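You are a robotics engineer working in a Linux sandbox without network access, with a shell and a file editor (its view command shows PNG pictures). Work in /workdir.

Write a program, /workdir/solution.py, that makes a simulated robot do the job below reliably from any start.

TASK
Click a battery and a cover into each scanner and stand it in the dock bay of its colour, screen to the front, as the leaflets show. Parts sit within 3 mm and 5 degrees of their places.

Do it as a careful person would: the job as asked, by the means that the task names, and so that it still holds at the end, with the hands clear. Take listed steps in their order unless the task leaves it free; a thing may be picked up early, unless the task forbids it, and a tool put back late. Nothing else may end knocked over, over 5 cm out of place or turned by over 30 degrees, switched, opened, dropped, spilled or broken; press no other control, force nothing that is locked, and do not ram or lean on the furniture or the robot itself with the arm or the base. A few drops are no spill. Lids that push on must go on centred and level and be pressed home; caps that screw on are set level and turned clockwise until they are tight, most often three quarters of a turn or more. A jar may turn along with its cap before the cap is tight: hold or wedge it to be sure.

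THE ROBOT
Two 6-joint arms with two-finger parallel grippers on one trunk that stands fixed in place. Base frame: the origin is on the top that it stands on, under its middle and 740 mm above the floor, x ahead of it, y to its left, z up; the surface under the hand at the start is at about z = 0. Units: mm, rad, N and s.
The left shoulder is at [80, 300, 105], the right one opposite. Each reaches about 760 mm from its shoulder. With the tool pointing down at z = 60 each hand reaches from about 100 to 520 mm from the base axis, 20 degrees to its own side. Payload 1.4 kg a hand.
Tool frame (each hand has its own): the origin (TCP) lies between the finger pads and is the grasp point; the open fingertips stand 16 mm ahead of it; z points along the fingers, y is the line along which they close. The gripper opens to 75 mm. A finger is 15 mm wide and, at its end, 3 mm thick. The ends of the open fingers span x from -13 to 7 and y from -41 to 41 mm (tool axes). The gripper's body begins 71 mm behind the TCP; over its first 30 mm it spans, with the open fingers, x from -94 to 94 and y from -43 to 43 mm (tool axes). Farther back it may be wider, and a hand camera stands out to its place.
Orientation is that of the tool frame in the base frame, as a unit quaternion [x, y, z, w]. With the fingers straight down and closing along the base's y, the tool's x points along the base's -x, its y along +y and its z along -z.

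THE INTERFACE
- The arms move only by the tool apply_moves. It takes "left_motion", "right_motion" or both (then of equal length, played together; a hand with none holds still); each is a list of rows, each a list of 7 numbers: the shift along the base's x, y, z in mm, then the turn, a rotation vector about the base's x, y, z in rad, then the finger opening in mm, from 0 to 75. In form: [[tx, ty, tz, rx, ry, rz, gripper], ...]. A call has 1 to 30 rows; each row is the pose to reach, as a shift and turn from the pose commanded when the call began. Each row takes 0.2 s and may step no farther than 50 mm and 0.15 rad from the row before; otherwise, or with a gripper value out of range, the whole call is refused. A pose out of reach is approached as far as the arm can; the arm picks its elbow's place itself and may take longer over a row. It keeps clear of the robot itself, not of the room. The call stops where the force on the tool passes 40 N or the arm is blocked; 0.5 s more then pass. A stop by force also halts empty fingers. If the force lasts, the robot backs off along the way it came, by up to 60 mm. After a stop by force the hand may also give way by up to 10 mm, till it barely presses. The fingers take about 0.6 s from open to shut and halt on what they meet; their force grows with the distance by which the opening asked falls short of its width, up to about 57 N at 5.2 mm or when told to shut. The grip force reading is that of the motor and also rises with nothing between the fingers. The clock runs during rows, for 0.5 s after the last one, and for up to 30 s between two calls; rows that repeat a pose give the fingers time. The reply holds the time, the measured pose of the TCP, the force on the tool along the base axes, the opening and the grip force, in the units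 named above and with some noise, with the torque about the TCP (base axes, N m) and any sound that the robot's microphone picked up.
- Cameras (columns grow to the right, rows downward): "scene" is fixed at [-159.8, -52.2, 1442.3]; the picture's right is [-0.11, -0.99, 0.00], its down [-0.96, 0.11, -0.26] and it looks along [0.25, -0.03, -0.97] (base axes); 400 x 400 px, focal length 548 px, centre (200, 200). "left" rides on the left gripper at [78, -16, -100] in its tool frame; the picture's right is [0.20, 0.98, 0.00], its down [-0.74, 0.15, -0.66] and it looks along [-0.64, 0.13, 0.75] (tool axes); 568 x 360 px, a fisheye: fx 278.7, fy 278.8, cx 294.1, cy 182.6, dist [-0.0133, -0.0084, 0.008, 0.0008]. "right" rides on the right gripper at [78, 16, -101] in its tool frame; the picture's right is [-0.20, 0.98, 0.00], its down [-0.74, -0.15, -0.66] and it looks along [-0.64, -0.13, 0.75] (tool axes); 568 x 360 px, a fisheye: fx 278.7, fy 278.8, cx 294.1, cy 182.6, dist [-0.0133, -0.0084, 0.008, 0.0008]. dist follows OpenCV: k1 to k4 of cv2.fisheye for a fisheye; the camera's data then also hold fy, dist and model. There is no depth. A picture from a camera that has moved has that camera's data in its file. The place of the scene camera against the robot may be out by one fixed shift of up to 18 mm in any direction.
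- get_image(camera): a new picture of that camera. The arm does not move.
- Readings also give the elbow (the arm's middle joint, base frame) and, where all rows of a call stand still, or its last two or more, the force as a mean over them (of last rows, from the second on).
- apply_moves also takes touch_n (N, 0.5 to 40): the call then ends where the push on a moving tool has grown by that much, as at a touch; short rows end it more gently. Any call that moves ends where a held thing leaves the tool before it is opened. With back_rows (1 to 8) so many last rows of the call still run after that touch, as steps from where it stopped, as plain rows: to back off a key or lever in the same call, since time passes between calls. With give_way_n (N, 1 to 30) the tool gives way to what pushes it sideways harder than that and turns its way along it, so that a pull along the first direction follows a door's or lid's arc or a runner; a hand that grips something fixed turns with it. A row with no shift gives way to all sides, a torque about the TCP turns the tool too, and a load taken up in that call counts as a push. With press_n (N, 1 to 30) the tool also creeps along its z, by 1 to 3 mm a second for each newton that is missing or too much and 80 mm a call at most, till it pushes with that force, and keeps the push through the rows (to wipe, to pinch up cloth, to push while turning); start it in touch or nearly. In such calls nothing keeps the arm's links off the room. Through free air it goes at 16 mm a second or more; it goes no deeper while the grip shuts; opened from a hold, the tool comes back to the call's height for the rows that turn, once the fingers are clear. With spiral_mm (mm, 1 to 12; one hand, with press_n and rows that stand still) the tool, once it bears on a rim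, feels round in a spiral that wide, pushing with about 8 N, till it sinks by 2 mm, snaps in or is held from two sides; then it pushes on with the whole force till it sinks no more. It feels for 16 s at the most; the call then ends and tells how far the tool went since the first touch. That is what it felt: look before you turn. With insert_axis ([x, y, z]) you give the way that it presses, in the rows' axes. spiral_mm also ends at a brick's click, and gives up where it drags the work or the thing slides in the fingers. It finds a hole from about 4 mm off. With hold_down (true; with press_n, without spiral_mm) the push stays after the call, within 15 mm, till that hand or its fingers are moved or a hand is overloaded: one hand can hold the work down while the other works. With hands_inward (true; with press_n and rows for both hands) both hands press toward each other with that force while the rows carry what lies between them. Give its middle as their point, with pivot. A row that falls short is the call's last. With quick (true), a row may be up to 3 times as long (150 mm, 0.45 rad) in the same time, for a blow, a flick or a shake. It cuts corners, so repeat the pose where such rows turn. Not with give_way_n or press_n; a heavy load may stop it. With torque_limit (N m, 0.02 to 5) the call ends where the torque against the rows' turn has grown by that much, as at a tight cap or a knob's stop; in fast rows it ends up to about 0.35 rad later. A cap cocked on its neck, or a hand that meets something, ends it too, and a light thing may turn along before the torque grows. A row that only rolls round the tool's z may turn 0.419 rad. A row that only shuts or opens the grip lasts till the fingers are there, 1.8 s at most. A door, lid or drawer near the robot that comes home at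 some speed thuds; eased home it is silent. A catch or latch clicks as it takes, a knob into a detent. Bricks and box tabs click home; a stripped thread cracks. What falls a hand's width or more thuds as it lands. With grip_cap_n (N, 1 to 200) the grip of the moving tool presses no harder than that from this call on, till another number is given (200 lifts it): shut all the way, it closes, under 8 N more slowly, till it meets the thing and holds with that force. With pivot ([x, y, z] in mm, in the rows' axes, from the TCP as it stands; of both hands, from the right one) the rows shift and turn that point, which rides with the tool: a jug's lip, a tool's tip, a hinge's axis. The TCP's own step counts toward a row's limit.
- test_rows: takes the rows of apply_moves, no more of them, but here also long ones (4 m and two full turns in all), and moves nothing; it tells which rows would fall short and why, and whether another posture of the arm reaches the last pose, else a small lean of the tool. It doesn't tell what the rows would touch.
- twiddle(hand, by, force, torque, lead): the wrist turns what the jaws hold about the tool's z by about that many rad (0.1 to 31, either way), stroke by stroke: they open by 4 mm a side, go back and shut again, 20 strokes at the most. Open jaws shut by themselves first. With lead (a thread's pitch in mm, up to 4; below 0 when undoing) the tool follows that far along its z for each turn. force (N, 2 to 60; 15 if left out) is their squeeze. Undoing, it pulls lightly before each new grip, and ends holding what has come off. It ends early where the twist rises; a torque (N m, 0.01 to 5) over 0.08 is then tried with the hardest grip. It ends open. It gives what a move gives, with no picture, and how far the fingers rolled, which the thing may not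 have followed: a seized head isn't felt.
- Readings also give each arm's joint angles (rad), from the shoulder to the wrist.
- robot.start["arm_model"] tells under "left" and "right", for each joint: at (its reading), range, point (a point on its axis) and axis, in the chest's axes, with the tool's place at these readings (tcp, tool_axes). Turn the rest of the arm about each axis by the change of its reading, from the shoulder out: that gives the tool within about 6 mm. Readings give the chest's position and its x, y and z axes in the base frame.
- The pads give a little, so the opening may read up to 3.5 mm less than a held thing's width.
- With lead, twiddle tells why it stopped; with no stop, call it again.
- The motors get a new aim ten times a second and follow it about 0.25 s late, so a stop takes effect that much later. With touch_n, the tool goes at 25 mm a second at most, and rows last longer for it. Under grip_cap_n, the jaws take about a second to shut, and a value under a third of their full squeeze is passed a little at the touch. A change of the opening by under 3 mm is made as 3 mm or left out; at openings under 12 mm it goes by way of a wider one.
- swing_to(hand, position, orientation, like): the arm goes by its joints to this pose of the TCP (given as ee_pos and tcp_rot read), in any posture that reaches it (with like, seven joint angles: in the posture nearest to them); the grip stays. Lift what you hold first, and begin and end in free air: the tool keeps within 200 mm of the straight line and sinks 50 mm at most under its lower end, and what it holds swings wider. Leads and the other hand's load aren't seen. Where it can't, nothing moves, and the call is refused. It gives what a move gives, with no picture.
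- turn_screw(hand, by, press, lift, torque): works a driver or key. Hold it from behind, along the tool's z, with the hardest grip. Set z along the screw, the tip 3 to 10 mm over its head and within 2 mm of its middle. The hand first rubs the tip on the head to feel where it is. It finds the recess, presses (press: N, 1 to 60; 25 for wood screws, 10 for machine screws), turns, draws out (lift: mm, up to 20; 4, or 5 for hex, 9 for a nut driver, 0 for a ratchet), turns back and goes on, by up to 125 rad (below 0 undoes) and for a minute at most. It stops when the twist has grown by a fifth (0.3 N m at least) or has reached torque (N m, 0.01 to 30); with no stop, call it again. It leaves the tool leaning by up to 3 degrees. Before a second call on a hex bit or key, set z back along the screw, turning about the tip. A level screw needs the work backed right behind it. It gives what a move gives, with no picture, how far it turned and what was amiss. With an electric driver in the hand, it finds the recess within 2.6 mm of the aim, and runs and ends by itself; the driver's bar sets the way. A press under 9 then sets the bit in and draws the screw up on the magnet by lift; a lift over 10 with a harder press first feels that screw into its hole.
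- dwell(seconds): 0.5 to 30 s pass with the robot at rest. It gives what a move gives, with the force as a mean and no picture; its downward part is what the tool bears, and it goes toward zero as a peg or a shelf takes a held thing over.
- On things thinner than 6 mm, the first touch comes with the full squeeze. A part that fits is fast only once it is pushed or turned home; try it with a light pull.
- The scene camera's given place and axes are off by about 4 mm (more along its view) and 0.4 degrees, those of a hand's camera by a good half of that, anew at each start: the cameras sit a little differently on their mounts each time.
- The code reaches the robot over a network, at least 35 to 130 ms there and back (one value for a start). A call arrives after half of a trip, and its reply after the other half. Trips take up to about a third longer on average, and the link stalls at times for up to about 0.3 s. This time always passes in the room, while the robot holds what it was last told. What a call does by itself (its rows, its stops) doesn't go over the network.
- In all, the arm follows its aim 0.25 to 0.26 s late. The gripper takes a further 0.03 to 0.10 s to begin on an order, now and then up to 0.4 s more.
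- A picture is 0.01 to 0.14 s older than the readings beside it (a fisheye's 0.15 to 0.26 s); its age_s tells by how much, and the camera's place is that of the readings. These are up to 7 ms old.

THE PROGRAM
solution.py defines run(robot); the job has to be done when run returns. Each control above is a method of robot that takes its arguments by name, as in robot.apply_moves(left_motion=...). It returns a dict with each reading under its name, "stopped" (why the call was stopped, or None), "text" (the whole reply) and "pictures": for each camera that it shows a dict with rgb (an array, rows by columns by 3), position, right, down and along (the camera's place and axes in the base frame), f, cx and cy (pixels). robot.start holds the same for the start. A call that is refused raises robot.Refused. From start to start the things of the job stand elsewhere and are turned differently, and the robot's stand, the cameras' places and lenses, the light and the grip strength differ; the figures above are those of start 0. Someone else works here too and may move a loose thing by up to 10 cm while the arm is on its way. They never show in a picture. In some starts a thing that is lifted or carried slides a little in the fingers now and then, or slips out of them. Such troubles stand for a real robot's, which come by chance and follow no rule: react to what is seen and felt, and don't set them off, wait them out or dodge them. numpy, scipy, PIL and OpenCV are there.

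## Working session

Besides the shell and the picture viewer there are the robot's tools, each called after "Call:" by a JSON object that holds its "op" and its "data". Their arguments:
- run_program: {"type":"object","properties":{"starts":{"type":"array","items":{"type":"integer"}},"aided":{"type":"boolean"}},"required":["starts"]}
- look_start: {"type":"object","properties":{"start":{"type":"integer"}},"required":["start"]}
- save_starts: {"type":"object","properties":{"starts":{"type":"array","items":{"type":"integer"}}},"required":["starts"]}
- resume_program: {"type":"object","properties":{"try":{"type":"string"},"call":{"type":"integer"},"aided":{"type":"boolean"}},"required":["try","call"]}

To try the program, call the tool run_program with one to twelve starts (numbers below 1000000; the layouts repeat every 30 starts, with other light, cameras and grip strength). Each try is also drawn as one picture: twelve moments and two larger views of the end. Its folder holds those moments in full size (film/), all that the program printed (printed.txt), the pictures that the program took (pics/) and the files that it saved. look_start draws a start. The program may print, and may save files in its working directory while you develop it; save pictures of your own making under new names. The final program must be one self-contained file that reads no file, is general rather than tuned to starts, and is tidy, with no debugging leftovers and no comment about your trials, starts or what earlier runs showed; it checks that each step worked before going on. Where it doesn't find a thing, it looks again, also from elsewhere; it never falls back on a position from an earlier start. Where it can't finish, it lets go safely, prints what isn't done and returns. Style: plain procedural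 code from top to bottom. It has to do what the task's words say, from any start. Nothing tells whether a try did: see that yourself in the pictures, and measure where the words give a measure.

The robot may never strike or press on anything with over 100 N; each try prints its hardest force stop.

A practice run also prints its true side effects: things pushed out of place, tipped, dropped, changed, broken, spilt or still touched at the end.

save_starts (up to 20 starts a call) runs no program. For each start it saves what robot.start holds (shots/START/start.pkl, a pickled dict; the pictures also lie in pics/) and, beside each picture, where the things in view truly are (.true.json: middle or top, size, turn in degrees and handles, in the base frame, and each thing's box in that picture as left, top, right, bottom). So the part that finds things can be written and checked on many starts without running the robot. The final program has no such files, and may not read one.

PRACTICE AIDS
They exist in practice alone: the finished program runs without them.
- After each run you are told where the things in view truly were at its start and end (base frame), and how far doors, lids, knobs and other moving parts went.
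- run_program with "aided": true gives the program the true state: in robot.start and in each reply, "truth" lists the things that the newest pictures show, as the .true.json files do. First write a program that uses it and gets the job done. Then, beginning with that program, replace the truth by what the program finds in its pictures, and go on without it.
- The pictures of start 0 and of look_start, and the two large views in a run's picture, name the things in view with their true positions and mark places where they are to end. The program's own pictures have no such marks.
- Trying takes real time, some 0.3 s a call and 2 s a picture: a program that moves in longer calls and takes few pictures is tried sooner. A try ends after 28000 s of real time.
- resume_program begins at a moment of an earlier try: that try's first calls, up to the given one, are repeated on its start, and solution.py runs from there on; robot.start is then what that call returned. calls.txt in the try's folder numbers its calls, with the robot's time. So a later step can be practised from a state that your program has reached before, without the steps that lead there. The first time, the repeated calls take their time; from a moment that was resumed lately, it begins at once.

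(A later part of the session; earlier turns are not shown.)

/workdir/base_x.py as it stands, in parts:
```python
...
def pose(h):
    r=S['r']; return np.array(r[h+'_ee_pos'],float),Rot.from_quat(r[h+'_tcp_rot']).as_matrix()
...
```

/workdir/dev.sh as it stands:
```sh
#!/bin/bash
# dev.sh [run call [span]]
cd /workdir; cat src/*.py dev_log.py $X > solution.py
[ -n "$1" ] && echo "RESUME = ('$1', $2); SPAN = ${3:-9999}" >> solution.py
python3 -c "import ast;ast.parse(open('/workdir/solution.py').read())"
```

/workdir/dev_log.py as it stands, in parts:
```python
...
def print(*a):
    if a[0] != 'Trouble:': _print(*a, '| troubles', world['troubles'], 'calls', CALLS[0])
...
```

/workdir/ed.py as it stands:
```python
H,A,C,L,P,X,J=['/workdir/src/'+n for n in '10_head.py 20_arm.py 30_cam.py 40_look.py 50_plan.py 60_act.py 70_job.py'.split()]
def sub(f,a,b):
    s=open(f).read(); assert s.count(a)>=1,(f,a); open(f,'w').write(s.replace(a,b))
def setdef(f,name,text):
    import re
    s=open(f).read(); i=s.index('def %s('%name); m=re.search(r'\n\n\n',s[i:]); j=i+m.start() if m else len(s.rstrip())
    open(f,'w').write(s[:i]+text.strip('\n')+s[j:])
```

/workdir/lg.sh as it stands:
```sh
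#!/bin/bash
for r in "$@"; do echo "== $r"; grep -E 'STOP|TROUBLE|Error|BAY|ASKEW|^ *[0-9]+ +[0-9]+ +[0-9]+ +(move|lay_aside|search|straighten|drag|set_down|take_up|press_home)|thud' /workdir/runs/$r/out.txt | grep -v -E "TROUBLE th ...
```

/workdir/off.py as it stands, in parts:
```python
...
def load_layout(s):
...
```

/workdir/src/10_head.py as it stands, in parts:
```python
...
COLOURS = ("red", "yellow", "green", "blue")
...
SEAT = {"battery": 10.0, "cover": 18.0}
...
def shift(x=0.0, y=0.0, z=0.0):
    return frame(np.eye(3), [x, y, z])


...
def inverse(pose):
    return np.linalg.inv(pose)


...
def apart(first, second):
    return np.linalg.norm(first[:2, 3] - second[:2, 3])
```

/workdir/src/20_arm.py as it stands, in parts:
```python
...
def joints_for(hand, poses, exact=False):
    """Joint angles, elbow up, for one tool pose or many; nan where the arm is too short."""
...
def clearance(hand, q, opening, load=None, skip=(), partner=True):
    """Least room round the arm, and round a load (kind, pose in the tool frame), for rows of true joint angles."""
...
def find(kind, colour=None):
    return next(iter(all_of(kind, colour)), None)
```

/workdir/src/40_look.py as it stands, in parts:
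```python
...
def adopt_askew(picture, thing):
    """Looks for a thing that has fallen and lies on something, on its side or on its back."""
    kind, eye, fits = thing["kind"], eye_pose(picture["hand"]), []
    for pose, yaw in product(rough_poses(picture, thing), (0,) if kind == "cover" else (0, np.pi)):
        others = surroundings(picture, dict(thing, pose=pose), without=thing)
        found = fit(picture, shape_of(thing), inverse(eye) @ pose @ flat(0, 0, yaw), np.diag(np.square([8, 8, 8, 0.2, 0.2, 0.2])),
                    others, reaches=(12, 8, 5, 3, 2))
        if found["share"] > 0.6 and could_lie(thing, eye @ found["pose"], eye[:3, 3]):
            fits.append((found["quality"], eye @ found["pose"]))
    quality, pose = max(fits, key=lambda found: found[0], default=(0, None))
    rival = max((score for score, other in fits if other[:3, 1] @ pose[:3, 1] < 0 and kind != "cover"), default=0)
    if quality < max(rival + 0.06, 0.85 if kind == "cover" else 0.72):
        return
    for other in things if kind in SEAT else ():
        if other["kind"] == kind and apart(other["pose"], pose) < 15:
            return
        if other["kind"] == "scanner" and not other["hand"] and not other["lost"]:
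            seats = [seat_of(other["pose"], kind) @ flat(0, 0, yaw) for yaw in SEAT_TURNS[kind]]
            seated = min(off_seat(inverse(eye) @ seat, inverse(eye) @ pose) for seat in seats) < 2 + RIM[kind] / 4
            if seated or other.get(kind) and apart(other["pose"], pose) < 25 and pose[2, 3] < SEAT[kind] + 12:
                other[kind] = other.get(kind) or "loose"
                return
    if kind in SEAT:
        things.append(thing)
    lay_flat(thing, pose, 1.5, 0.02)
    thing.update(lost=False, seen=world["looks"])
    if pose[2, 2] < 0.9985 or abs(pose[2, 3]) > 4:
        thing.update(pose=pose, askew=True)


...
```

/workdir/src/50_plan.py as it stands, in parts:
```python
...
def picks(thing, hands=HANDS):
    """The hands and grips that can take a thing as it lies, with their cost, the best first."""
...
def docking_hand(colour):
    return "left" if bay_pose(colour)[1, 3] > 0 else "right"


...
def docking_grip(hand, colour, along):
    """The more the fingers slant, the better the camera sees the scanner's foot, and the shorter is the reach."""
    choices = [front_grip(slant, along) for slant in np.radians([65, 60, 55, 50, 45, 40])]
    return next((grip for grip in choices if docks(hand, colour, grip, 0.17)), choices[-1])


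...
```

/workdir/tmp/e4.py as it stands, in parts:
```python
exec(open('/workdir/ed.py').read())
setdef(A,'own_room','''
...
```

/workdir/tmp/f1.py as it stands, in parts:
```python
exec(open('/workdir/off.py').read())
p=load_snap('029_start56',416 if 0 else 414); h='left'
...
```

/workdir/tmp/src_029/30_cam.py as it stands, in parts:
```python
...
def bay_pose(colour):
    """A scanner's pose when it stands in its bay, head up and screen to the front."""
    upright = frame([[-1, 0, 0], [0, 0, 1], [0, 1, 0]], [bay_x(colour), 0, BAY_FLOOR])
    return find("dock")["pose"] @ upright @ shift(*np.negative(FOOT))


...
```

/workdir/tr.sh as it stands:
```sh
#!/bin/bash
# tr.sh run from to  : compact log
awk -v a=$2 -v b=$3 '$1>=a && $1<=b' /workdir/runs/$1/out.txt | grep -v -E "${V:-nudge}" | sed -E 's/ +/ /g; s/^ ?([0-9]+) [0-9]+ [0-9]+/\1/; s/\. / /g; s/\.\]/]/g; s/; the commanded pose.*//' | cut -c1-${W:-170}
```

```bash
cd /workdir && cat > tmp/e1.py <<'EOF'
exec(open('/workdir/ed.py').read())
sub(L, '''            if seated or other.get(kind) and apart(other["pose"], pose) < 25 and pose[2, 3] < SEAT[kind] + 12:''', '''            if seated or other.get(kind) and (np.abs(inverse(seats[0]) @ pose)[:3, 3] < [20, 20, 12]).all():''')
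EOF
python3 tmp/e1.py && ./dev.sh && cat > tmp/sc6.py <<'EOF'
exec(open('/workdir/off.py').read())
for s in range(30):
    load_layout(s); out=[]
    for t in things:
        if t['kind'] != 'dock':
            p=picks(t)
            if not p or p[0][0]>4: out.append((t['kind'][0],t['pose'][:2,3].round().astype(int).tolist(),len(p),p and round(p[0][0],1).item()))
    d=[]
    for c in COLOURS:
        h=docking_hand(c); g=docking_grip(h,c,34)
        for t in things:
            if t['kind']=='scanner': t['lost']=True
        for c2 in COLOURS[:COLOURS.index(c)]:
            t=find('scanner',c2); t.update(lost=False,pose=bay_pose(c2),battery='home')
        q=joints_for(h,np.array([bay_pose(c)@inverse(g), bay_pose(c)@inverse(g)@shift(z=-65)]))
        d.append(clearance(h,q,75,partner=False).round().astype(int).tolist())
    print(s,out,d)
EOF
python3 tmp/sc6.py
```

```text
0 [] [[38, 84], [7, 25], [7, 25], [7, 25]]
1 [] [[38, 84], [7, 25], [7, 25], [7, 25]]
2 [('c', [161, -327], 2, 4.1)] [[48, 98], [7, 25], [7, 25], [7, 25]]
3 [] [[38, 84], [12, 29], [7, 25], [7, 25]]
4 [] [[55, 108], [7, 25], [7, 25], [7, 25]]
5 [] [[48, 98], [9, 27], [7, 26], [7, 26]]
6 [] [[38, 84], [9, 27], [9, 27], [7, 26]]
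7 [] [[38, 84], [9, 27], [7, 25], [7, 25]]
8 [] [[38, 84], [7, 25], [7, 25], [9, 27]]
9 [] [[38, 84], [7, 25], [7, 25], [12, 29]]
10 [] [[48, 98], [7, 26], [7, 26], [7, 26]]
11 [] [[38, 84], [7, 25], [12, 29], [7, 25]]
12 [] [[38, 84], [7, 25], [7, 25], [12, 29]]
13 [] [[38, 84], [12, 29], [7, 25], [7, 25]]
14 [('b', [145, 230], 4, 4.0)] [[38, 84], [7, 26], [12, 29], [7, 25]]
15 [] [[38, 84], [7, 26], [7, 25], [7, 25]]
16 [] [[48, 98], [7, 25], [7, 25], [7, 25]]
17 [] [[48, 98], [9, 27], [7, 25], [7, 25]]
18 [] [[38, 84], [9, 27], [7, 25], [7, 25]]
19 [] [[38, 84], [7, 25], [7, 25], [9, 27]]
20 [] [[48, 98], [7, 26], [7, 26], [7, 26]]
21 [] [[48, 98], [9, 27], [7, 25], [7, 25]]
22 [] [[38, 84], [9, 27], [7, 25], [7, 25]]
23 [] [[38, 84], [7, 26], [9, 27], [7, 26]]
24 [] [[38, 84], [9, 27], [7, 25], [7, 25]]
25 [] [[48, 98], [7, 25], [7, 25], [7, 25]]
26 [] [[38, 84], [9, 27], [7, 25], [7, 25]]
27 [] [[48, 98], [7, 25], [7, 25], [7, 25]]
28 [] [[38, 84], [7, 25], [7, 25], [7, 25]]
29 [] [[38, 84], [7, 25], [7, 25], [9, 27]]
```

Call:
{"op": "run_program", "data": {"starts": [48,60,61,62,63,64,65,66,67,68,69,70], "aided": true}}

```text
start 48: the program ran to its end; ended at 827 s after 758 calls; force stops 1, the hardest at 40 N; side effects: none; picture: runs/031_start48/film.png
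truly, at the start (base frame, mm): parcel scanner middle [295.0, -21.0, 14.0], turned -102.0 degrees; parcel scanner middle [273.0, -231.0, 14.0], turned -96.0 degrees; parcel scanner middle [297.0, 87.0, 14.0], turned 103.0 degrees; parcel scanner middle [279.0, -133.0, 14.0], turned -91.0 degrees; battery cover middle [130.0, -182.0, 7.0], turned -107.0 degrees; scanner battery middle [188.0, 197.0, 9.0], turned -107.0 degrees; battery cover middle [161.0, -365.0, 7.0], turned 104.0 degrees; scanner battery middle [293.0, 169.0, 9.0], turned -98.0 degrees; battery cover middle [373.0, -310.0, 7.0], turned -87.0 degrees; scanner battery middle [357.0, 311.0, 9.0], turned -35.0 degrees; battery cover middle [429.0, -414.0, 7.0], turned -66.0 degrees; leaflet middle [601.0, -261.0, 133.0], turned -93.0 degrees; leaflet middle [597.0, 228.0, 133.0], turned -85.0 degrees; trial parcel middle [795.0, 248.0, 25.0], turned 98.0 degrees; trial parcel middle [795.0, -402.0, 23.0], turned 83.0 degrees
truly, at the end (base frame, mm): parcel scanner middle [460.0, 68.0, 87.0], turned 89.0 degrees; parcel scanner middle [462.0, -18.0, 87.0], turned 90.0 degrees; parcel scanner middle [461.0, -105.0, 87.0], turned 90.0 degrees; parcel scanner middle [461.0, -193.0, 87.0], turned 91.0 degrees; battery cover middle [473.0, -18.0, 87.0], turned 90.0 degrees; battery cover middle [472.0, -193.0, 87.0], turned 91.0 degrees; battery cover middle [471.0, 68.0, 87.0], turned 89.0 degrees; battery cover middle [472.0, -105.0, 87.0], turned -90.0 degrees; leaflet middle [601.0, -261.0, 133.0], turned -93.0 degrees; leaflet middle [597.0, 228.0, 133.0], turned -85.0 degrees
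All four scanners stand in their bays. | troubles 2 calls 758

start 60: the program ran to its end; ended at 861 s after 788 calls; force stops 0; side effects: none; picture: runs/031_start60/film.png
truly, at the start (base frame, mm): parcel scanner middle [257.0, -79.0, 14.0], turned -89.0 degrees; parcel scanner middle [211.0, -255.0, 14.0], turned -82.0 degrees; parcel scanner middle [256.0, 23.0, 14.0], turned -99.0 degrees; parcel scanner middle [224.0, -169.0, 14.0], turned -89.0 degrees; scanner battery middle [79.0, 77.0, 9.0], turned -90.0 degrees; battery cover middle [192.0, -338.0, 7.0], turned -87.0 degrees; scanner battery middle [153.0, 222.0, 9.0], turned -93.0 degrees; battery cover middle [297.0, -530.0, 7.0], turned -85.0 degrees; scanner battery middle [354.0, 119.0, 9.0], turned -63.0 degrees; battery cover middle [326.0, -357.0, 7.0], turned -58.0 degrees; scanner battery middle [200.0, 153.0, 9.0], turned -98.0 degrees; battery cover middle [334.0, -452.0, 7.0], turned -86.0 degrees; leaflet middle [551.0, -339.0, 133.0], turned -91.0 degrees; leaflet middle [552.0, 151.0, 133.0], turned -87.0 degrees; trial parcel middle [753.0, 356.0, 88.0], turned 97.0 degrees; trial parcel middle [755.0, 358.0, 120.0], turned 81.0 degrees
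truly, at the end (base frame, mm): parcel scanner middle [413.0, 18.0, 87.0], turned 90.0 degrees; parcel scanner middle [411.0, -68.0, 87.0], turned 90.0 degrees; parcel scanner middle [411.0, -155.0, 87.0], turned 90.0 degrees; parcel scanner middle [411.0, -243.0, 87.0], turned 90.0 degrees; battery cover middle [422.0, -243.0, 87.0], turned -90.0 degrees; battery cover middle [422.0, -155.0, 87.0], turned 90.0 degrees; battery cover middle [424.0, 18.0, 87.0], turned 90.0 degrees; battery cover middle [422.0, -68.0, 87.0], turned 90.0 degrees; leaflet middle [551.0, -339.0, 133.0], turned -91.0 degrees; leaflet middle [552.0, 151.0, 133.0], turned -87.0 degrees
All four scanners stand in their bays. | troubles 0 calls 788

start 61: the program ran to its end; ended at 814 s after 752 calls; force stops 0; side effects: none; picture: runs/031_start61/film.png
truly, at the start (base frame, mm): parcel scanner middle [249.0, -56.0, 14.0], turned -92.0 degrees; parcel scanner middle [201.0, -254.0, 14.0], turned -90.0 degrees; parcel scanner middle [236.0, 38.0, 14.0], turned -81.0 degrees; parcel scanner middle [199.0, -176.0, 14.0], turned -90.0 degrees; scanner battery middle [133.0, 131.0, 9.0], turned -98.0 degrees; battery cover middle [166.0, -376.0, 7.0], turned -79.0 degrees; scanner battery middle [190.0, 216.0, 9.0], turned 53.0 degrees; battery cover middle [317.0, -561.0, 7.0], turned -161.0 degrees; scanner battery middle [330.0, 132.0, 9.0], turned 67.0 degrees; battery cover middle [306.0, -376.0, 7.0], turned -96.0 degrees; scanner battery middle [328.0, 213.0, 9.0], turned -44.0 degrees; battery cover middle [346.0, -460.0, 7.0], turned -95.0 degrees; leaflet middle [556.0, -343.0, 133.0], turned -92.0 degrees; leaflet middle [554.0, 123.0, 133.0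], turned -90.0 degrees; trial parcel middle [753.0, 356.0, 88.0], turned 97.0 degrees; trial parcel middle [755.0, 358.0, 120.0], turned 81.0 degrees
truly, at the end (base frame, mm): parcel scanner middle [411.0, 18.0, 87.0], turned 90.0 degrees; parcel scanner middle [410.0, -69.0, 87.0], turned 91.0 degrees; parcel scanner middle [410.0, -156.0, 87.0], turned 91.0 degrees; parcel scanner middle [411.0, -243.0, 87.0], turned 90.0 degrees; battery cover middle [421.0, -156.0, 87.0], turned 91.0 degrees; battery cover middle [421.0, -69.0, 87.0], turned 91.0 degrees; battery cover middle [422.0, -243.0, 87.0], turned -90.0 degrees; battery cover middle [422.0, 18.0, 87.0], turned 90.0 degrees; leaflet middle [556.0, -343.0, 133.0], turned -92.0 degrees; leaflet middle [554.0, 123.0, 133.0], turned -90.0 degrees
All four scanners stand in their bays. | troubles 1 calls 752

start 62: the program ran to its end; ended at 878 s after 765 calls; force stops 0; side effects: none; picture: runs/031_start62/film.png
truly, at the start (base frame, mm): parcel scanner middle [261.0, -62.0, 14.0], turned -86.0 degrees; parcel scanner middle [322.0, -273.0, 14.0], turned -96.0 degrees; parcel scanner middle [274.0, 42.0, 14.0], turned -82.0 degrees; parcel scanner middle [318.0, -186.0, 14.0], turned -90.0 degrees; scanner battery middle [228.0, 131.0, 9.0], turned -49.0 degrees; battery cover middle [161.0, -327.0, 7.0], turned -95.0 degrees; scanner battery middle [183.0, 226.0, 9.0], turned -116.0 degrees; battery cover middle [151.0, -419.0, 7.0], turned -121.0 degrees; scanner battery middle [455.0, 185.0, 9.0], turned -86.0 degrees; battery cover middle [266.0, -356.0, 7.0], turned -80.0 degrees; scanner battery middle [445.0, 247.0, 9.0], turned -110.0 degrees; battery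 cover middle [348.0, -465.0, 7.0], turned -31.0 degrees; leaflet middle [604.0, -347.0, 133.0], turned -90.0 degrees; leaflet middle [603.0, 118.0, 133.0], turned -89.0 degrees; trial parcel middle [795.0, -452.0, 23.0], turned 83.0 degrees
truly, at the end (base frame, mm): parcel scanner middle [461.0, 19.0, 87.0], turned 90.0 degrees; parcel scanner middle [461.0, -68.0, 87.0], turned 90.0 degrees; parcel scanner middle [462.0, -156.0, 87.0], turned 90.0 degrees; parcel scanner middle [460.0, -243.0, 87.0], turned 90.0 degrees; battery cover middle [472.0, -243.0, 87.0], turned -90.0 degrees; battery cover middle [473.0, -156.0, 87.0], turned 90.0 degrees; battery cover middle [472.0, -68.0, 87.0], turned 90.0 degrees; battery cover middle [472.0, 19.0, 87.0], turned -90.0 degrees; leaflet middle [604.0, -347.0, 133.0], turned -90.0 degrees; leaflet middle [603.0, 118.0, 133.0], turned -89.0 degrees
All four scanners stand in their bays. | troubles 0 calls 765

start 63: the program ran to its end; ended at 779 s after 675 calls; force stops 0; side effects: none; picture: runs/031_start63/film.png
truly, at the start (base frame, mm): parcel scanner middle [321.0, -24.0, 14.0], turned -95.0 degrees; parcel scanner middle [268.0, -198.0, 14.0], turned -89.0 degrees; parcel scanner middle [310.0, 91.0, 14.0], turned -82.0 degrees; parcel scanner middle [313.0, -111.0, 14.0], turned -93.0 degrees; scanner battery middle [159.0, 49.0, 9.0], turned 107.0 degrees; battery cover middle [223.0, -291.0, 7.0], turned -72.0 degrees; scanner battery middle [175.0, 237.0, 9.0], turned -96.0 degrees; battery cover middle [352.0, -488.0, 7.0], turned -88.0 degrees; scanner battery middle [280.0, 173.0, 9.0], turned -87.0 degrees; battery cover middle [381.0, -309.0, 7.0], turned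 -108.0 degrees; scanner battery middle [290.0, 272.0, 9.0], turned -166.0 degrees; battery cover middle [280.0, -400.0, 7.0], turned 179.0 degrees; leaflet middle [607.0, -288.0, 133.0], turned -91.0 degrees; leaflet middle [597.0, 194.0, 133.0], turned -87.0 degrees; trial parcel middle [795.0, 248.0, 25.0], turned 98.0 degrees; trial parcel middle [803.0, 406.0, 88.0], turned 97.0 degrees
truly, at the end (base frame, mm): parcel scanner middle [460.0, 68.0, 87.0], turned 91.0 degrees; parcel scanner middle [461.0, -18.0, 87.0], turned 90.0 degrees; parcel scanner middle [461.0, -106.0, 87.0], turned 90.0 degrees; parcel scanner middle [460.0, -193.0, 87.0], turned 90.0 degrees; battery cover middle [471.0, -193.0, 87.0], turned 90.0 degrees; battery cover middle [472.0, -106.0, 87.0], turned 90.0 degrees; battery cover middle [472.0, -18.0, 87.0], turned 90.0 degrees; battery cover middle [471.0, 68.0, 87.0], turned -89.0 degrees; leaflet middle [607.0, -288.0, 133.0], turned -91.0 degrees; leaflet middle [597.0, 194.0, 133.0], turned -87.0 degrees
All four scanners stand in their bays. | troubles 0 calls 675

start 64: the program ran to its end; ended at 891 s after 753 calls; force stops 0; side effects: none; picture: runs/031_start64/film.png
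truly, at the start (base frame, mm): parcel scanner middle [251.0, -133.0, 14.0], turned -88.0 degrees; parcel scanner middle [320.0, -329.0, 14.0], turned -86.0 degrees; parcel scanner middle [241.0, -43.0, 14.0], turned -90.0 degrees; parcel scanner middle [309.0, -209.0, 14.0], turned -88.0 degrees; scanner battery middle [254.0, 79.0, 9.0], turned 178.0 degrees; battery cover middle [181.0, -360.0, 7.0], turned -84.0 degrees; scanner battery middle [125.0, 104.0, 9.0], turned -160.0 degrees; battery cover middle [223.0, -513.0, 7.0], turned 90.0 degrees; scanner battery middle [323.0, 26.0, 9.0], turned -83.0 degrees; battery cover middle [375.0, -414.0, 7.0], turned -88.0 degrees; scanner battery middle [440.0, 182.0, 9.0], turned -107.0 degrees; battery cover middle [372.0, -499.0, 7.0], turned -76.0 degrees; leaflet middle [603.0, -368.0, 133.0], turned -93.0 degrees; leaflet middle [598.0, 94.0, 133.0], turned -87.0 degrees; trial parcel middle [803.0, 306.0, 88.0], turned 97.0 degrees; trial parcel middle [805.0, 308.0, 35.0], turned 86.0 degrees
truly, at the end (base frame, mm): parcel scanner middle [461.0, -32.0, 87.0], turned 90.0 degrees; parcel scanner middle [461.0, -118.0, 87.0], turned 90.0 degrees; parcel scanner middle [461.0, -206.0, 87.0], turned 90.0 degrees; parcel scanner middle [460.0, -293.0, 87.0], turned 91.0 degrees; battery cover middle [472.0, -293.0, 87.0], turned 91.0 degrees; battery cover middle [472.0, -206.0, 87.0], turned -90.0 degrees; battery cover middle [472.0, -32.0, 87.0], turned -90.0 degrees; battery cover middle [472.0, -118.0, 87.0], turned -90.0 degrees; leaflet middle [603.0, -368.0, 133.0], turned -93.0 degrees; leaflet middle [598.0, 94.0, 133.0], turned -87.0 degrees
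All four scanners stand in their bays. | troubles 1 calls 753

start 65: the program ran to its end; ended at 819 s after 772 calls; force stops 0; side effects: none; picture: runs/031_start65/film.png
truly, at the start (base frame, mm): parcel scanner middle [320.0, -12.0, 14.0], turned -97.0 degrees; parcel scanner middle [290.0, -205.0, 14.0], turned -87.0 degrees; parcel scanner middle [320.0, 96.0, 14.0], turned 98.0 degrees; parcel scanner middle [327.0, -120.0, 14.0], turned -85.0 degrees; scanner battery middle [189.0, 160.0, 9.0], turned -84.0 degrees; battery cover middle [197.0, -291.0, 7.0], turned -90.0 degrees; scanner battery middle [244.0, 273.0, 9.0], turned -88.0 degrees; battery cover middle [247.0, -431.0, 7.0], turned -72.0 degrees; scanner battery middle [278.0, 195.0, 9.0], turned -90.0 degrees; battery cover middle [324.0, -309.0, 7.0], turned -95.0 degrees; scanner battery middle [370.0, 238.0, 9.0], turned 155.0 degrees; battery cover middle [363.0, -399.0, 7.0], turned -78.0 degrees; leaflet middle [612.0, -325.0, 133.0], turned -90.0 degrees; leaflet middle [604.0, 173.0, 133.0], turned -90.0 degrees; trial parcel middle [795.0, -402.0, 23.0], turned 83.0 degrees
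truly, at the end (base frame, mm): parcel scanner middle [461.0, 68.0, 87.0], turned 90.0 degrees; parcel scanner middle [460.0, -18.0, 87.0], turned 90.0 degrees; parcel scanner middle [461.0, -105.0, 87.0], turned 90.0 degrees; parcel scanner middle [461.0, -193.0, 87.0], turned 90.0 degrees; battery cover middle [472.0, -193.0, 87.0], turned 90.0 degrees; battery cover middle [471.0, -18.0, 87.0], turned 90.0 degrees; battery cover middle [472.0, 68.0, 87.0], turned 90.0 degrees; battery cover middle [472.0, -105.0, 87.0], turned 90.0 degrees; leaflet middle [612.0, -325.0, 133.0], turned -90.0 degrees; leaflet middle [604.0, 173.0, 133.0], turned -90.0 degrees
All four scanners stand in their bays. | troubles 1 calls 772

start 66: the program ran to its end; ended at 842 s after 812 calls; force stops 0; side effects: none; picture: runs/031_start66/film.png
truly, at the start (base frame, mm): parcel scanner middle [304.0, 17.0, 14.0], turned -88.0 degrees; parcel scanner middle [275.0, -137.0, 14.0], turned -91.0 degrees; parcel scanner middle [286.0, 116.0, 14.0], turned -111.0 degrees; parcel scanner middle [281.0, -59.0, 14.0], turned -89.0 degrees; scanner battery middle [277.0, 229.0, 9.0], turned -122.0 degrees; scanner battery middle [411.0, 387.0, 9.0], turned -9.0 degrees; battery cover middle [238.0, -359.0, 7.0], turned -76.0 degrees; scanner battery middle [443.0, 305.0, 9.0], turned -113.0 degrees; battery cover middle [335.0, -256.0, 7.0], turned -93.0 degrees; scanner battery middle [376.0, 220.0, 9.0], turned -77.0 degrees; battery cover middle [431.0, -281.0, 7.0], turned -72.0 degrees; leaflet middle [600.0, 232.0, 133.0], turned -88.0 degrees; leaflet middle [604.0, -247.0, 133.0], turned -90.0 degrees; trial parcel middle [795.0, 298.0, 25.0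], turned 98.0 degrees; trial parcel middle [795.0, -352.0, 23.0], turned 83.0 degrees
truly, at the end (base frame, mm): parcel scanner middle [461.0, 118.0, 87.0], turned 90.0 degrees; parcel scanner middle [460.0, 31.0, 87.0], turned 90.0 degrees; parcel scanner middle [461.0, -56.0, 87.0], turned 90.0 degrees; parcel scanner middle [461.0, -142.0, 87.0], turned 90.0 degrees; battery cover middle [472.0, -56.0, 87.0], turned 90.0 degrees; battery cover middle [471.0, 31.0, 87.0], turned 90.0 degrees; battery cover middle [472.0, 118.0, 87.0], turned 90.0 degrees; battery cover middle [472.0, -142.0, 87.0], turned -90.0 degrees; leaflet middle [600.0, 232.0, 133.0], turned -88.0 degrees; leaflet middle [604.0, -247.0, 133.0], turned -90.0 degrees
All four scanners stand in their bays. | troubles 2 calls 812

start 67: the program ran to its end; ended at 819 s after 752 calls; force stops 0; side effects: none; picture: runs/031_start67/film.png
truly, at the start (base frame, mm): parcel scanner middle [269.0, -10.0, 14.0], turned -81.0 degrees; parcel scanner middle [318.0, -208.0, 14.0], turned -83.0 degrees; parcel scanner middle [274.0, 107.0, 14.0], turned -100.0 degrees; parcel scanner middle [294.0, -109.0, 14.0], turned -84.0 degrees; scanner battery middle [245.0, 188.0, 9.0], turned -87.0 degrees; battery cover middle [216.0, -305.0, 7.0], turned -120.0 degrees; scanner battery middle [162.0, 213.0, 9.0], turned 166.0 degrees; battery cover middle [229.0, -436.0, 7.0], turned -68.0 degrees; scanner battery middle [446.0, 252.0, 9.0], turned 86.0 degrees; battery cover middle [371.0, -323.0, 7.0], turned -108.0 degrees; scanner battery middle [349.0, 304.0, 9.0], turned -67.0 degrees; battery cover middle [391.0, -450.0, 7.0], turned -84.0 degrees; leaflet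 middle [604.0, -297.0, 133.0], turned -90.0 degrees; leaflet middle [612.0, 187.0, 133.0], turned -91.0 degrees; trial parcel middle [795.0, 248.0, 25.0], turned 98.0 degrees; trial parcel middle [795.0, -402.0, 23.0], turned 83.0 degrees
truly, at the end (base frame, mm): parcel scanner middle [461.0, 69.0, 87.0], turned 90.0 degrees; parcel scanner middle [461.0, -18.0, 87.0], turned 90.0 degrees; parcel scanner middle [461.0, -105.0, 87.0], turned 90.0 degrees; parcel scanner middle [461.0, -193.0, 87.0], turned 90.0 degrees; battery cover middle [472.0, -193.0, 87.0], turned 90.0 degrees; battery cover middle [472.0, 69.0, 87.0], turned -90.0 degrees; battery cover middle [472.0, -18.0, 87.0], turned 90.0 degrees; battery cover middle [472.0, -105.0, 87.0], turned 90.0 degrees; leaflet middle [604.0, -297.0, 133.0], turned -90.0 degrees; leaflet middle [612.0, 187.0, 133.0], turned -91.0 degrees
All four scanners stand in their bays. | troubles 1 calls 752

start 68: the program ran to its end; ended at 992 s after 846 calls; force stops 0; side effects: none; picture: runs/031_start68/film.png
truly, at the start (base frame, mm): parcel scanner middle [316.0, 185.0, 14.0], turned -78.0 degrees; parcel scanner middle [281.0, -21.0, 14.0], turned -92.0 degrees; parcel scanner middle [270.0, 300.0, 14.0], turned -76.0 degrees; parcel scanner middle [245.0, 67.0, 14.0], turned -90.0 degrees; scanner battery middle [267.0, 392.0, 9.0], turned -133.0 degrees; battery cover middle [108.0, 24.0, 7.0], turned -92.0 degrees; scanner battery middle [201.0, 481.0, 9.0], turned -97.0 degrees; battery cover middle [228.0, -174.0, 7.0], turned -80.0 degrees; scanner battery middle [433.0, 374.0, 9.0], turned -81.0 degrees; battery cover middle [335.0, -102.0, 7.0], turned -94.0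 degrees; scanner battery middle [309.0, 482.0, 9.0], turned 98.0 degrees; battery cover middle [441.0, -144.0, 7.0], turned -120.0 degrees; leaflet middle [610.0, 390.0, 133.0], turned -91.0 degrees; leaflet middle [614.0, -102.0, 133.0], turned -90.0 degrees; trial parcel middle [805.0, -367.0, 80.0], turned 84.0 degrees; trial parcel middle [805.0, -362.0, 30.0], turned 95.0 degrees
truly, at the end (base frame, mm): parcel scanner middle [460.0, 269.0, 87.0], turned 90.0 degrees; parcel scanner middle [460.0, 181.0, 87.0], turned 91.0 degrees; parcel scanner middle [461.0, 94.0, 87.0], turned 90.0 degrees; parcel scanner middle [462.0, 7.0, 87.0], turned 90.0 degrees; battery cover middle [472.0, 94.0, 87.0], turned 90.0 degrees; battery cover middle [471.0, 181.0, 87.0], turned 91.0 degrees; battery cover middle [472.0, 269.0, 87.0], turned 90.0 degrees; battery cover middle [473.0, 7.0, 87.0], turned -90.0 degrees; leaflet middle [610.0, 390.0, 133.0], turned -91.0 degrees; leaflet middle [614.0, -102.0, 133.0], turned -90.0 degrees
All four scanners stand in their bays. | troubles 4 calls 846

start 69: the program ran to its end; ended at 909 s after 761 calls; force stops 0; side effects: none; picture: runs/031_start69/film.png
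truly, at the start (base frame, mm): parcel scanner middle [247.0, 176.0, 14.0], turned -91.0 degrees; parcel scanner middle [294.0, -16.0, 14.0], turned -100.0 degrees; parcel scanner middle [237.0, 283.0, 14.0], turned -88.0 degrees; parcel scanner middle [300.0, 96.0, 14.0], turned -93.0 degrees; scanner battery middle [237.0, 365.0, 9.0], turned -54.0 degrees; battery cover middle [141.0, -14.0, 7.0], turned 2.0 degrees; scanner battery middle [174.0, 463.0, 9.0], turned -125.0 degrees; battery cover middle [159.0, -139.0, 7.0], turned -55.0 degrees; scanner battery middle [435.0, 396.0, 9.0], turned -109.0 degrees; battery cover middle [392.0, -108.0, 7.0], turned -102.0 degrees; scanner battery middle [316.0, 451.0, 9.0], turned -81.0 degrees; battery cover middle [267.0, -117.0, 7.0], turned -61.0 degrees; leaflet middle [610.0, 346.0, 133.0], turned -90.0 degrees; leaflet middle [614.0, -90.0, 133.0], turned -90.0 degrees; trial parcel middle [805.0, -367.0, 80.0], turned 84.0 degrees; trial parcel middle [805.0, -362.0, 30.0], turned 95.0 degrees
truly, at the end (base frame, mm): parcel scanner middle [460.0, 269.0, 87.0], turned 90.0 degrees; parcel scanner middle [461.0, 182.0, 87.0], turned 90.0 degrees; parcel scanner middle [460.0, 95.0, 87.0], turned 90.0 degrees; parcel scanner middle [461.0, 7.0, 87.0], turned 90.0 degrees; battery cover middle [471.0, 95.0, 87.0], turned 90.0 degrees; battery cover middle [472.0, 182.0, 87.0], turned -90.0 degrees; battery cover middle [472.0, 7.0, 87.0], turned 90.0 degrees; battery cover middle [472.0, 269.0, 87.0], turned -90.0 degrees; leaflet middle [610.0, 346.0, 133.0], turned -90.0 degrees; leaflet middle [614.0, -90.0, 133.0], turned -90.0 degrees
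All four scanners stand in their bays. | troubles 1 calls 761

start 70: the program ran to its end; ended at 874 s after 764 calls; force stops 0; side effects: none; picture: runs/031_start70/film.png
truly, at the start (base frame, mm): parcel scanner middle [303.0, -129.0, 14.0], turned -95.0 degrees; parcel scanner middle [266.0, -289.0, 14.0], turned -90.0 degrees; parcel scanner middle [297.0, -43.0, 14.0], turned 93.0 degrees; parcel scanner middle [295.0, -210.0, 14.0], turned -88.0 degrees; scanner battery middle [284.0, 59.0, 9.0], turned -25.0 degrees; battery cover middle [227.0, -371.0, 7.0], turned -72.0 degrees; scanner battery middle [217.0, 156.0, 9.0], turned -121.0 degrees; battery cover middle [169.0, -453.0, 7.0], turned -90.0 degrees; scanner battery middle [442.0, 113.0, 9.0], turned -157.0 degrees; battery cover middle [377.0, -402.0, 7.0], turned -77.0 degrees; scanner battery middle [318.0, 204.0, 9.0], turned -73.0 degrees; battery cover middle [418.0, -529.0, 7.0], turned 108.0 degrees; leaflet middle [604.0, -397.0, 133.0], turned -90.0 degrees; leaflet middle [604.0, 73.0, 133.0], turned -90.0 degrees; trial parcel middle [805.0, 308.0, 120.0], turned 81.0 degrees; trial parcel middle [805.0, 308.0, 35.0], turned 86.0 degrees
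truly, at the end (base frame, mm): parcel scanner middle [461.0, -32.0, 87.0], turned 90.0 degrees; parcel scanner middle [460.0, -118.0, 87.0], turned 90.0 degrees; parcel scanner middle [460.0, -206.0, 87.0], turned 90.0 degrees; parcel scanner middle [461.0, -293.0, 87.0], turned 90.0 degrees; battery cover middle [471.0, -206.0, 87.0], turned 90.0 degrees; battery cover middle [471.0, -118.0, 87.0], turned -90.0 degrees; battery cover middle [472.0, -32.0, 87.0], turned -90.0 degrees; battery cover middle [472.0, -293.0, 87.0], turned -90.0 degrees; leaflet middle [604.0, -397.0, 133.0], turned -90.0 degrees; leaflet middle [604.0, 73.0, 133.0], turned -90.0 degrees
All four scanners stand in their bays. | troubles 0 calls 764
```

```bash
cd /workdir && cp -r src tmp/src_031 && V='BAY|move ' N=22 W=130 ./lg.sh $(cd runs; ls -d 031*)
```

```text
== 031_start48
0 search fn None
260 TROUBLE no clear way for the right hand
611 STOP stopped in row 5 (left hand): the force on the tool passed its limit at 40 N (the readings are from after the stop)
All four scanners stand in their bays. | troubles 2 calls 758
== 031_start60
0 search fn None
682 press_home bluescanner[262 1] cover
All four scanners stand in their bays. | troubles 0 calls 788
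== 031_start61
0 search fn None
106 TROUBLE the cover is not where it was
All four scanners stand in their bays. | troubles 1 calls 752
== 031_start62
0 search fn None
All four scanners stand in their bays. | troubles 0 calls 765
== 031_start63
0 search fn None
All four scanners stand in their bays. | troubles 0 calls 675
== 031_start64
0 search fn None
637 TROUBLE the cover is not where it was
All four scanners stand in their bays. | troubles 1 calls 753
== 031_start65
0 search fn None
646 TROUBLE the right hand does not get to its place
All four scanners stand in their bays. | troubles 1 calls 772
== 031_start66
0 search fn None
213 TROUBLE the scanner does not go into its bay
497 TROUBLE no clear way for the right hand
All four scanners stand in their bays. | troubles 2 calls 812
== 031_start67
0 search fn None
529 TROUBLE the scanner has moved
All four scanners stand in their bays. | troubles 1 calls 752
== 031_start68
0 search fn None
23 TROUBLE the scanner has moved
43 TROUBLE the scanner is not where it was
46 search fn [265 -10 0]
157 TROUBLE no clear way for the left hand
252 straighten redscanner[449 269]
565 STOP stopped in row 8 (right hand): the held thing left the tool
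568 search fn [228 -14 0]
All four scanners stand in their bays. | troubles 4 calls 846
== 031_start69
0 search fn None
71 STOP stopped in row 4 (left hand): the held thing left the tool
73 search fn [274 125 0]
77 drag redscanner[259 164]
89 search fn [258 164 0]
568 search fn [436 397 0]
All four scanners stand in their bays. | troubles 1 calls 761
== 031_start70
0 search fn None
All four scanners stand in their bays. | troubles 0 calls 764
```

View /workdir/runs/031_start68/film.png

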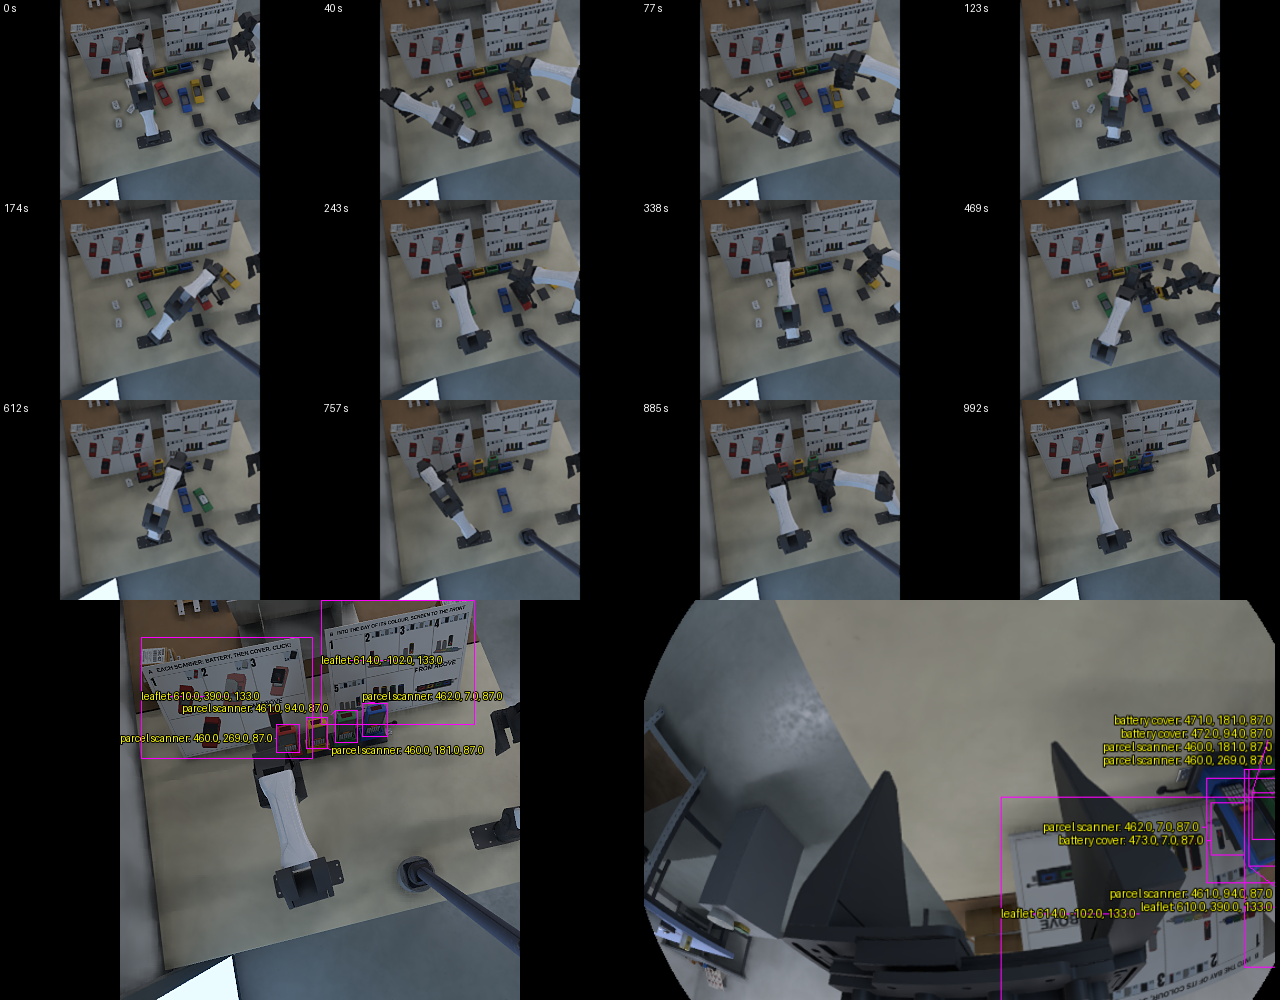

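```bash
cd /workdir && echo 48; W=150 ./tr.sh 031_start48 590 630; echo; ./tr.sh 031_start48 250 266; echo 66; W=150 ./tr.sh 031_start66 196 232
```

```text
48
591 hold True 0.85 0.84 gap 35.0 change [ 0.1 -0.2 -0.2 -0.5 -0 0 ]
591 fit_part left battery[290 170] bluescanner[261 1]
591 go_to left [260 1 74]
593 servo left bluescanner[261 1] fn 3
594 hold True 0.89 0.89 gap 35.0 change [ 0 0.1 0.1 0.2 0 -0 ]
594 look bluescanner[261 1] q1.00 s0.49 change [ 1.3 -0.6 1.4 0 -0.2 -0 ] REL [-0.1 1.4 31 0.8 0.2 -0.1] F [ 1 -0.5 1.1]
595 servo left bluescanner[261 1] fn 0.7
596 hold True 0.90 gap 35.0 change [ 0 0 0 0.1 -0 0 ]
596 look bluescanner[261 1] q1.00 s0.50 change [-0.3 -0.4 -0.4 -0.1 0.1 -0.1] REL [-2.6 -1.1 13.5 -0.2 0.2 0.4] F [-0.4 1.7 0.2]
600 hold True 0.93 gap 35.0 change [-0 -0 -0 -0 -0 -0]
600 look bluescanner[261 1] q1.00 s0.52 change [-0.1 -0.4 0.1 -0.1 -0 0 ] REL [-0.1 0.6 12.9 0.1 -0.2 0.6] F [ 0.3 0.5 -0.3]
602 hold True 0.95 gap 35.0 change [ 0 0 -0 0.1 -0 0 ]
602 look bluescanner[262 1] q1.00 s0.54 change [ 0.6 2.1 0.7 0.1 -0.2 -0.1] REL [ 0.1 0.1 7.9 0.4 -0.2 0.7] F [ 0.6 -0.1 4.6]
604 hold True 0.95 gap 35.0 change [ 0 -0 -0 0 0 -0]
604 look bluescanner[262 1] q1.00 s0.54 change [-0.2 0.3 -0.3 -0 0 -0 ] REL [ 0.1 0 7.7 0.5 -0.2 0.7] F [0.9 0 5.6]
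606 hold True 0.95 gap 35.0 change [-0 -0.1 0.1 0.1 0 -0 ]
606 look bluescanner[262 1] q0.99 s0.54 change [-0.3 -0 -0.8 -0.1 0.1 -0 ] REL [ 0 -0 5.5 0.5 0 0.7] F [-1.7 1.6 9.3]
608 hold True 0.93 gap 35.0 change [-0 -0 0.1 0 0 0 ]
608 look bluescanner[262 1] q0.97 s0.54 change [-0.6 0.5 -0.9 0 0.1 0.1] REL [-0 -0.1 4.7 0.2 0 0.4] F [-1.7 0.4 13.3]
610 hold True 0.94 gap 35.0 change [-0 0 0 -0.1 -0 0 ]
610 look bluescanner[262 1] q0.94 s0.53 change [ 0.2 -0.1 -0.5 -0 0 -0.1] REL [-0 -0.1 4.1 -0.3 0.3 0.1] F [-2.4 1.5 15.9]
611 STOP stopped in row 5 (left hand): the force on the tool passed its limit at 40 N (the readings are from after the stop)
611 SOUND heard: snap
611 let_go left 46
613 fetch cover bluescanner[262 1]
613 pick_up right cover[ 161 -365] way1.2
613 go_to right [ 157 -366 63]
617 survey right 6 -> 6 C missing 0
617 servo right cover[ 161 -365] fn 3
618 look cover[ 161 -365] q1.00 s1.00 change [-0 0.1 0.1 0 0 0.1] 
620 SOUND right hand out of reach, approached as far as the arm can: row 1 (row 1: the arm would meet the robot's body; short by 5.0 mm and 0.017 rad)
620 TROUBLE the move was stopped: the pose is out of reach
620 truth s(460,68,87 89/90) s(462,-18,87 90/91) s(461,-105,87 90/90) s(263,-1,14 -90/0) c(473,-18,87 90/91) b(466,-105,87 90/90) c(161,-365,7 104/0) 
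620 recover
622 fetch cover bluescanner[262 1]
622 move cover[ 161 -365] arr arr
622 pick_up right cover[ 161 -365] way2.9
622 go_to right [ 183 -359 63]
626 survey right 6 -> 6 C missing 0
626 servo right cover[ 160 -365] fn 3
627 look cover[ 160 -365] q1.00 s1.00 change [ 0 0.1 0.1 0 -0 0.1] 
629 look cover[ 160 -365] q1.00 s1.00 change [-1.3 0.6 0.4 0.1 0.1 0.3] 

253 survey right 10 -> 10 CyC missing 0
253 servo right cover[ 130 -180] fn 3
254 look cover[ 130 -181] q1.00 s1.00 change [ 0 -0.1 0.2 0 -0 0.1] 
256 servo right cover[ 130 -181] fn 1.5
257 look cover[ 130 -180] q1.00 s1.00 change [-0.1 1.4 0.6 0.2 -0 -0 ] 
257 close_on right cover[ 130 -180] 52
260 hold True 0.92 gap 51.5 change [0.1 0 0.1 0.1 0 0.1]
260 fit_part right cover[ 129 -180] yellowscanner[260 -20]
260 go_to right [262 -20 65]
260 park left
260 TROUBLE no clear way for the right hand
260 truth s(460,68,87 89/90) s(260,-21,14 -90/0) s(297,87,14 103/0) s(279,-133,14 -91/0) b(260,-21,19 -90/0) c(131,-181,44 -107/0) b(188,197,9 -107/0) c(161,-365,7 104/0)
260 recover
263 fit_part right cover[ 130 -179] yellowscanner[260 -20]
263 go_to right [262 -20 65]
265 servo right yellowscanner[260 -20] fn 3
266 hold True 0.99 gap 51.5 change [-0 -0 -0.1 0.1 0 -0 ]
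266 look yellowscanner[259 -20] q1.00 s0.36 change [-0.9 -1.9 1.2 -0.2 0.1 0 ] REL [-1.6 -1.8 26.4 0.1 0.1 0 ] F [ 0.8 -0.4 1.8]
66
199 hold True 0.83 0.83 gap 55.6 change [-0 -0 0 0 0 -0]
199 look dock[456 -11] q0.64 s0.25 change [ 0.5 -0.4 -0.6 -0.1 -0.1 0.1] REL [ 0.8 34 -0.8 1.4 -0.1 0.1] F [-2.9 1.9 -5.1]
206 hold True 0.83 0.83 gap 55.6 change [-0 0.2 -0.1 0 0 -0 ]
206 look dock[456 -11] q0.66 s0.23 change [ 0.6 -1.5 -0.9 -0.3 -0 0 ] REL [-0.2 36.1 1.9 0.3 -0.3 -0.4] F [ 2.6 -0.8 -0.5]
211 hold True 0.83 0.83 gap 55.6 change [-0 -0 0 -0 -0 -0]
211 look dock[456 -11] q0.64 s0.24 change [ 0 -0.8 -0.5 -0.1 0 0 ] REL [ 0.2 36.6 0.3 0.5 -0.2 -0.3] F [-3.2 2.1 -4.8]
213 hold True 0.84 0.84 gap 55.6 change [-0.1 0.2 -0.1 -0 0 -0.1]
213 look dock[456 -11] q0.58 s0.31 change [ 0.8 -0.7 0.7 -0.1 -0.2 0 ] REL [ 2.4 28.1 -3.8 -0.1 -0 0 ] F [ 4 -0.5 4.9]
213 TROUBLE the scanner does not go into its bay
213 truth s(454,121,115 90/91) s(275,-137,14 -91/0) s(286,116,14 -111/0) s(281,-59,14 -89/0) b(411,387,9 -9/0) c(238,-359,7 -76/0) b(443,305,9 -113/0)
213 recover
217 stand_in_dock left redscanner[437 123]
217 go_to left [402 119 173]
220 hold True 0.83 0.83 gap 55.6 change [ 0 -0 -0 0.1 -0 0 ]
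220 look dock[456 -11] q0.88 s0.67 change [ 0.7 4.7 3 0.6 -0.3 0.3] REL [ -0.6 42.1 -57.5 1.3 -0.5 0.5] F [ 2.7 -1.4 -0.5]
221 servo left dock[456 -11] fn 1.3
222 hold True 0.83 0.83 gap 55.6 change [ 0 -0 0 -0.1 0 -0 ]
222 look dock[456 -11] q0.65 s0.19 change [-0.3 -2.5 -1.9 -0.4 0.1 -0 ] REL [ 2.4 39.6 3.7 -0.8 0.6 -0.2] F [-3.7 1.5 -5.3]
225 hold True 0.83 0.83 gap 55.6 change [ 0 -0 0.1 0 -0 -0 ]
225 look dock[456 -11] q0.66 s0.24 change [-0.1 0.2 -0.1 -0 -0 0.1] REL [-0.3 34.5 0.9 0.2 -0.3 -0.4] F [-3.5 1.8 -5.3]
227 hold True 0.83 0.83 gap 55.6 change [-0 0 0 -0.1 -0 0 ]
227 look dock[456 -11] q0.87 s0.41 change [ 0.9 2 0.9 0.3 -0.1 -0 ] REL [ 0.4 13.2 -0.8 0.6 -0.3 0.4] F [ 4.4 -1.9 -1 ]
229 hold True 0.83 0.83 gap 55.6 change [ 0 -0 0 0 -0 -0]
229 look dock[456 -11] q0.89 s0.44 change [-0.5 1.1 0.5 0.1 -0 0.1] REL [ 0.4 1.2 -0.8 0.8 -0.1 0.4] F [ 5 -3.3 -0.7]
229 stand_upright left redscanner[446 119] 2.3
231 hold True 0.86 0.86 gap 55.6 change [ 0 0.2 -0.7 1.1 -0 0.1]
231 look dock[456 -11] q0.89 s0.43 change [ 1.2 1 0.8 0.2 -0.2 -0 ] REL [-0 0.2 1 -4.7 -0.3 -0 ] F [ 4.4 -1.8 2.4]
```

```bash
cd /workdir && echo 69; W=190 ./tr.sh 031_start69 64 112; echo 65; V=xx W=150 ./tr.sh 031_start65 622 650
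```

```text
69
64 look redscanner[248 179] q1.00 s0.90 change [ 0 -0.7 -0.2 -0.2 -0 0.1] 
64 close_on left redscanner[248 179] 56
67 hold True 1.00 gap 55.4 change [ 0.2 0.1 0.3 0.2 -0 0 ]
67 put_down left [290 0 0]
67 go_to left [301 0 57] [.]
67 park right
71 STOP stopped in row 4 (left hand): the held thing left the tool
71 TROUBLE the move was stopped: the scanner slipped out of the fingers
71 truth s(257,161,14 -98/0) s(286,-211,14 -85/0) s(237,283,14 -88/0) s(300,94,14 -94/0) b(237,365,9 -54/0) c(141,-14,7 2/0) b(174,463,9 -125/0) c(159,-139,7 -55/0) b(435,396,9 -109/0) c(392
71 recover
73 search fn [274 125 0]
77 survey left 13 -> 13 DCgBBbr missing 0
77 bring_to_middle redscanner[259 164]
77 move redscanner[259 164] arr arr
77 drag redscanner[259 164]
77 go_to left [259 164 70] [.]
81 servo left redscanner[259 164] fn 3
82 look redscanner[258 164] q0.89 s0.93 change [ 0.9 0.2 0.4 0.1 -0.2 -0.1] 
89 search fn [258 164 0]
92 survey left 13 -> 13 DCbCr missing 0
92 bring_to_middle redscanner[312 180]
92 move redscanner[312 180] arr arr
92 pick_up left redscanner[312 180] way0.4
92 go_to left [298 182 63]
96 survey left 13 -> 13 CBgBBbr missing 0
96 servo left redscanner[311 180] fn 3
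97 look redscanner[311 180] q1.00 s1.00 change [ 0 0 -0 0 0 -0] 
99 servo left redscanner[311 180] fn 1.5
100 look redscanner[311 180] q0.98 s0.94 change [ 0.3 -0.3 -0 -0 -0 -0 ] 
100 close_on left redscanner[311 180] 56
103 hold True 1.00 gap 55.4 change [ 0.2 0.1 -0 0.1 -0 -0.2]
103 put_down left [260 0 0]
103 go_to left [246 0 55] [.]
106 hold True 1.00 gap 55.4 change [ 0 -0.2 0 -0.1 -0 -0 ]
106 survey left 13 -> 13 ygCb missing 0
108 let_go left 70
112 look redscanner[262 1] q1.00 s1.00 change [-0 -1 1.8 -0 -0.3 -0 ] 
112 fetch battery redscanner[262 1]
112 pick_up left battery[238 366] way0.0
112 go_to left [237 365 71]
65
625 nudge 1.3 -> 0.4 in 4
626 hold True 0.81 0.89 gap 51.7 change [-0.1 -0 -0.3 0.2 0 0 ]
626 look bluescanner[262 -1] q1.00 s0.33 change [ 1.1 -1.5 -1.1 -0.3 -0.3 0 ] REL [ 1 -1.1 7.7 0.4 0.3 0.1] F [-3.1 -2.2 -0.7]
632 nudge 1.7 -> 0.7 in 6
633 hold True 0.97 gap 51.7 change [ 0 -0 0 0.1 -0 -0 ]
633 look bluescanner[261 -1] q0.99 s0.36 change [-0.5 -0.5 1.6 0 0.2 0.1] REL [-0.3 0.3 5.4 1 1 0.2] F [-0.2 -1.6 -0.7]
639 nudge 0.9 -> 1.0 in 6
640 hold True 0.97 gap 51.7 change [ 0 0 0.1 -0.1 -0 -0 ]
640 look bluescanner[261 -1] q1.00 s0.33 change [ 0 -0.6 0.5 -0.1 0 -0 ] REL [ 1 -1.3 7.1 0.6 0.5 0.8] F [-1.1 -1.1 -0.2]
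646 nudge 1.8 -> 2.3 in 6
646 TROUBLE the right hand does not get to its place
646 truth s(461,68,87 90/90) s(460,-18,87 90/90) s(461,-105,87 90/90) s(262,-2,14 -90/0) b(466,-18,87 90/90) c(261,-4,29 -89/2) b(466,-105,87 89/90) c
646 recover
649 fit_part right cover[259 -3] bluescanner[261 -1]
649 go_to right [263 -1 67]
```

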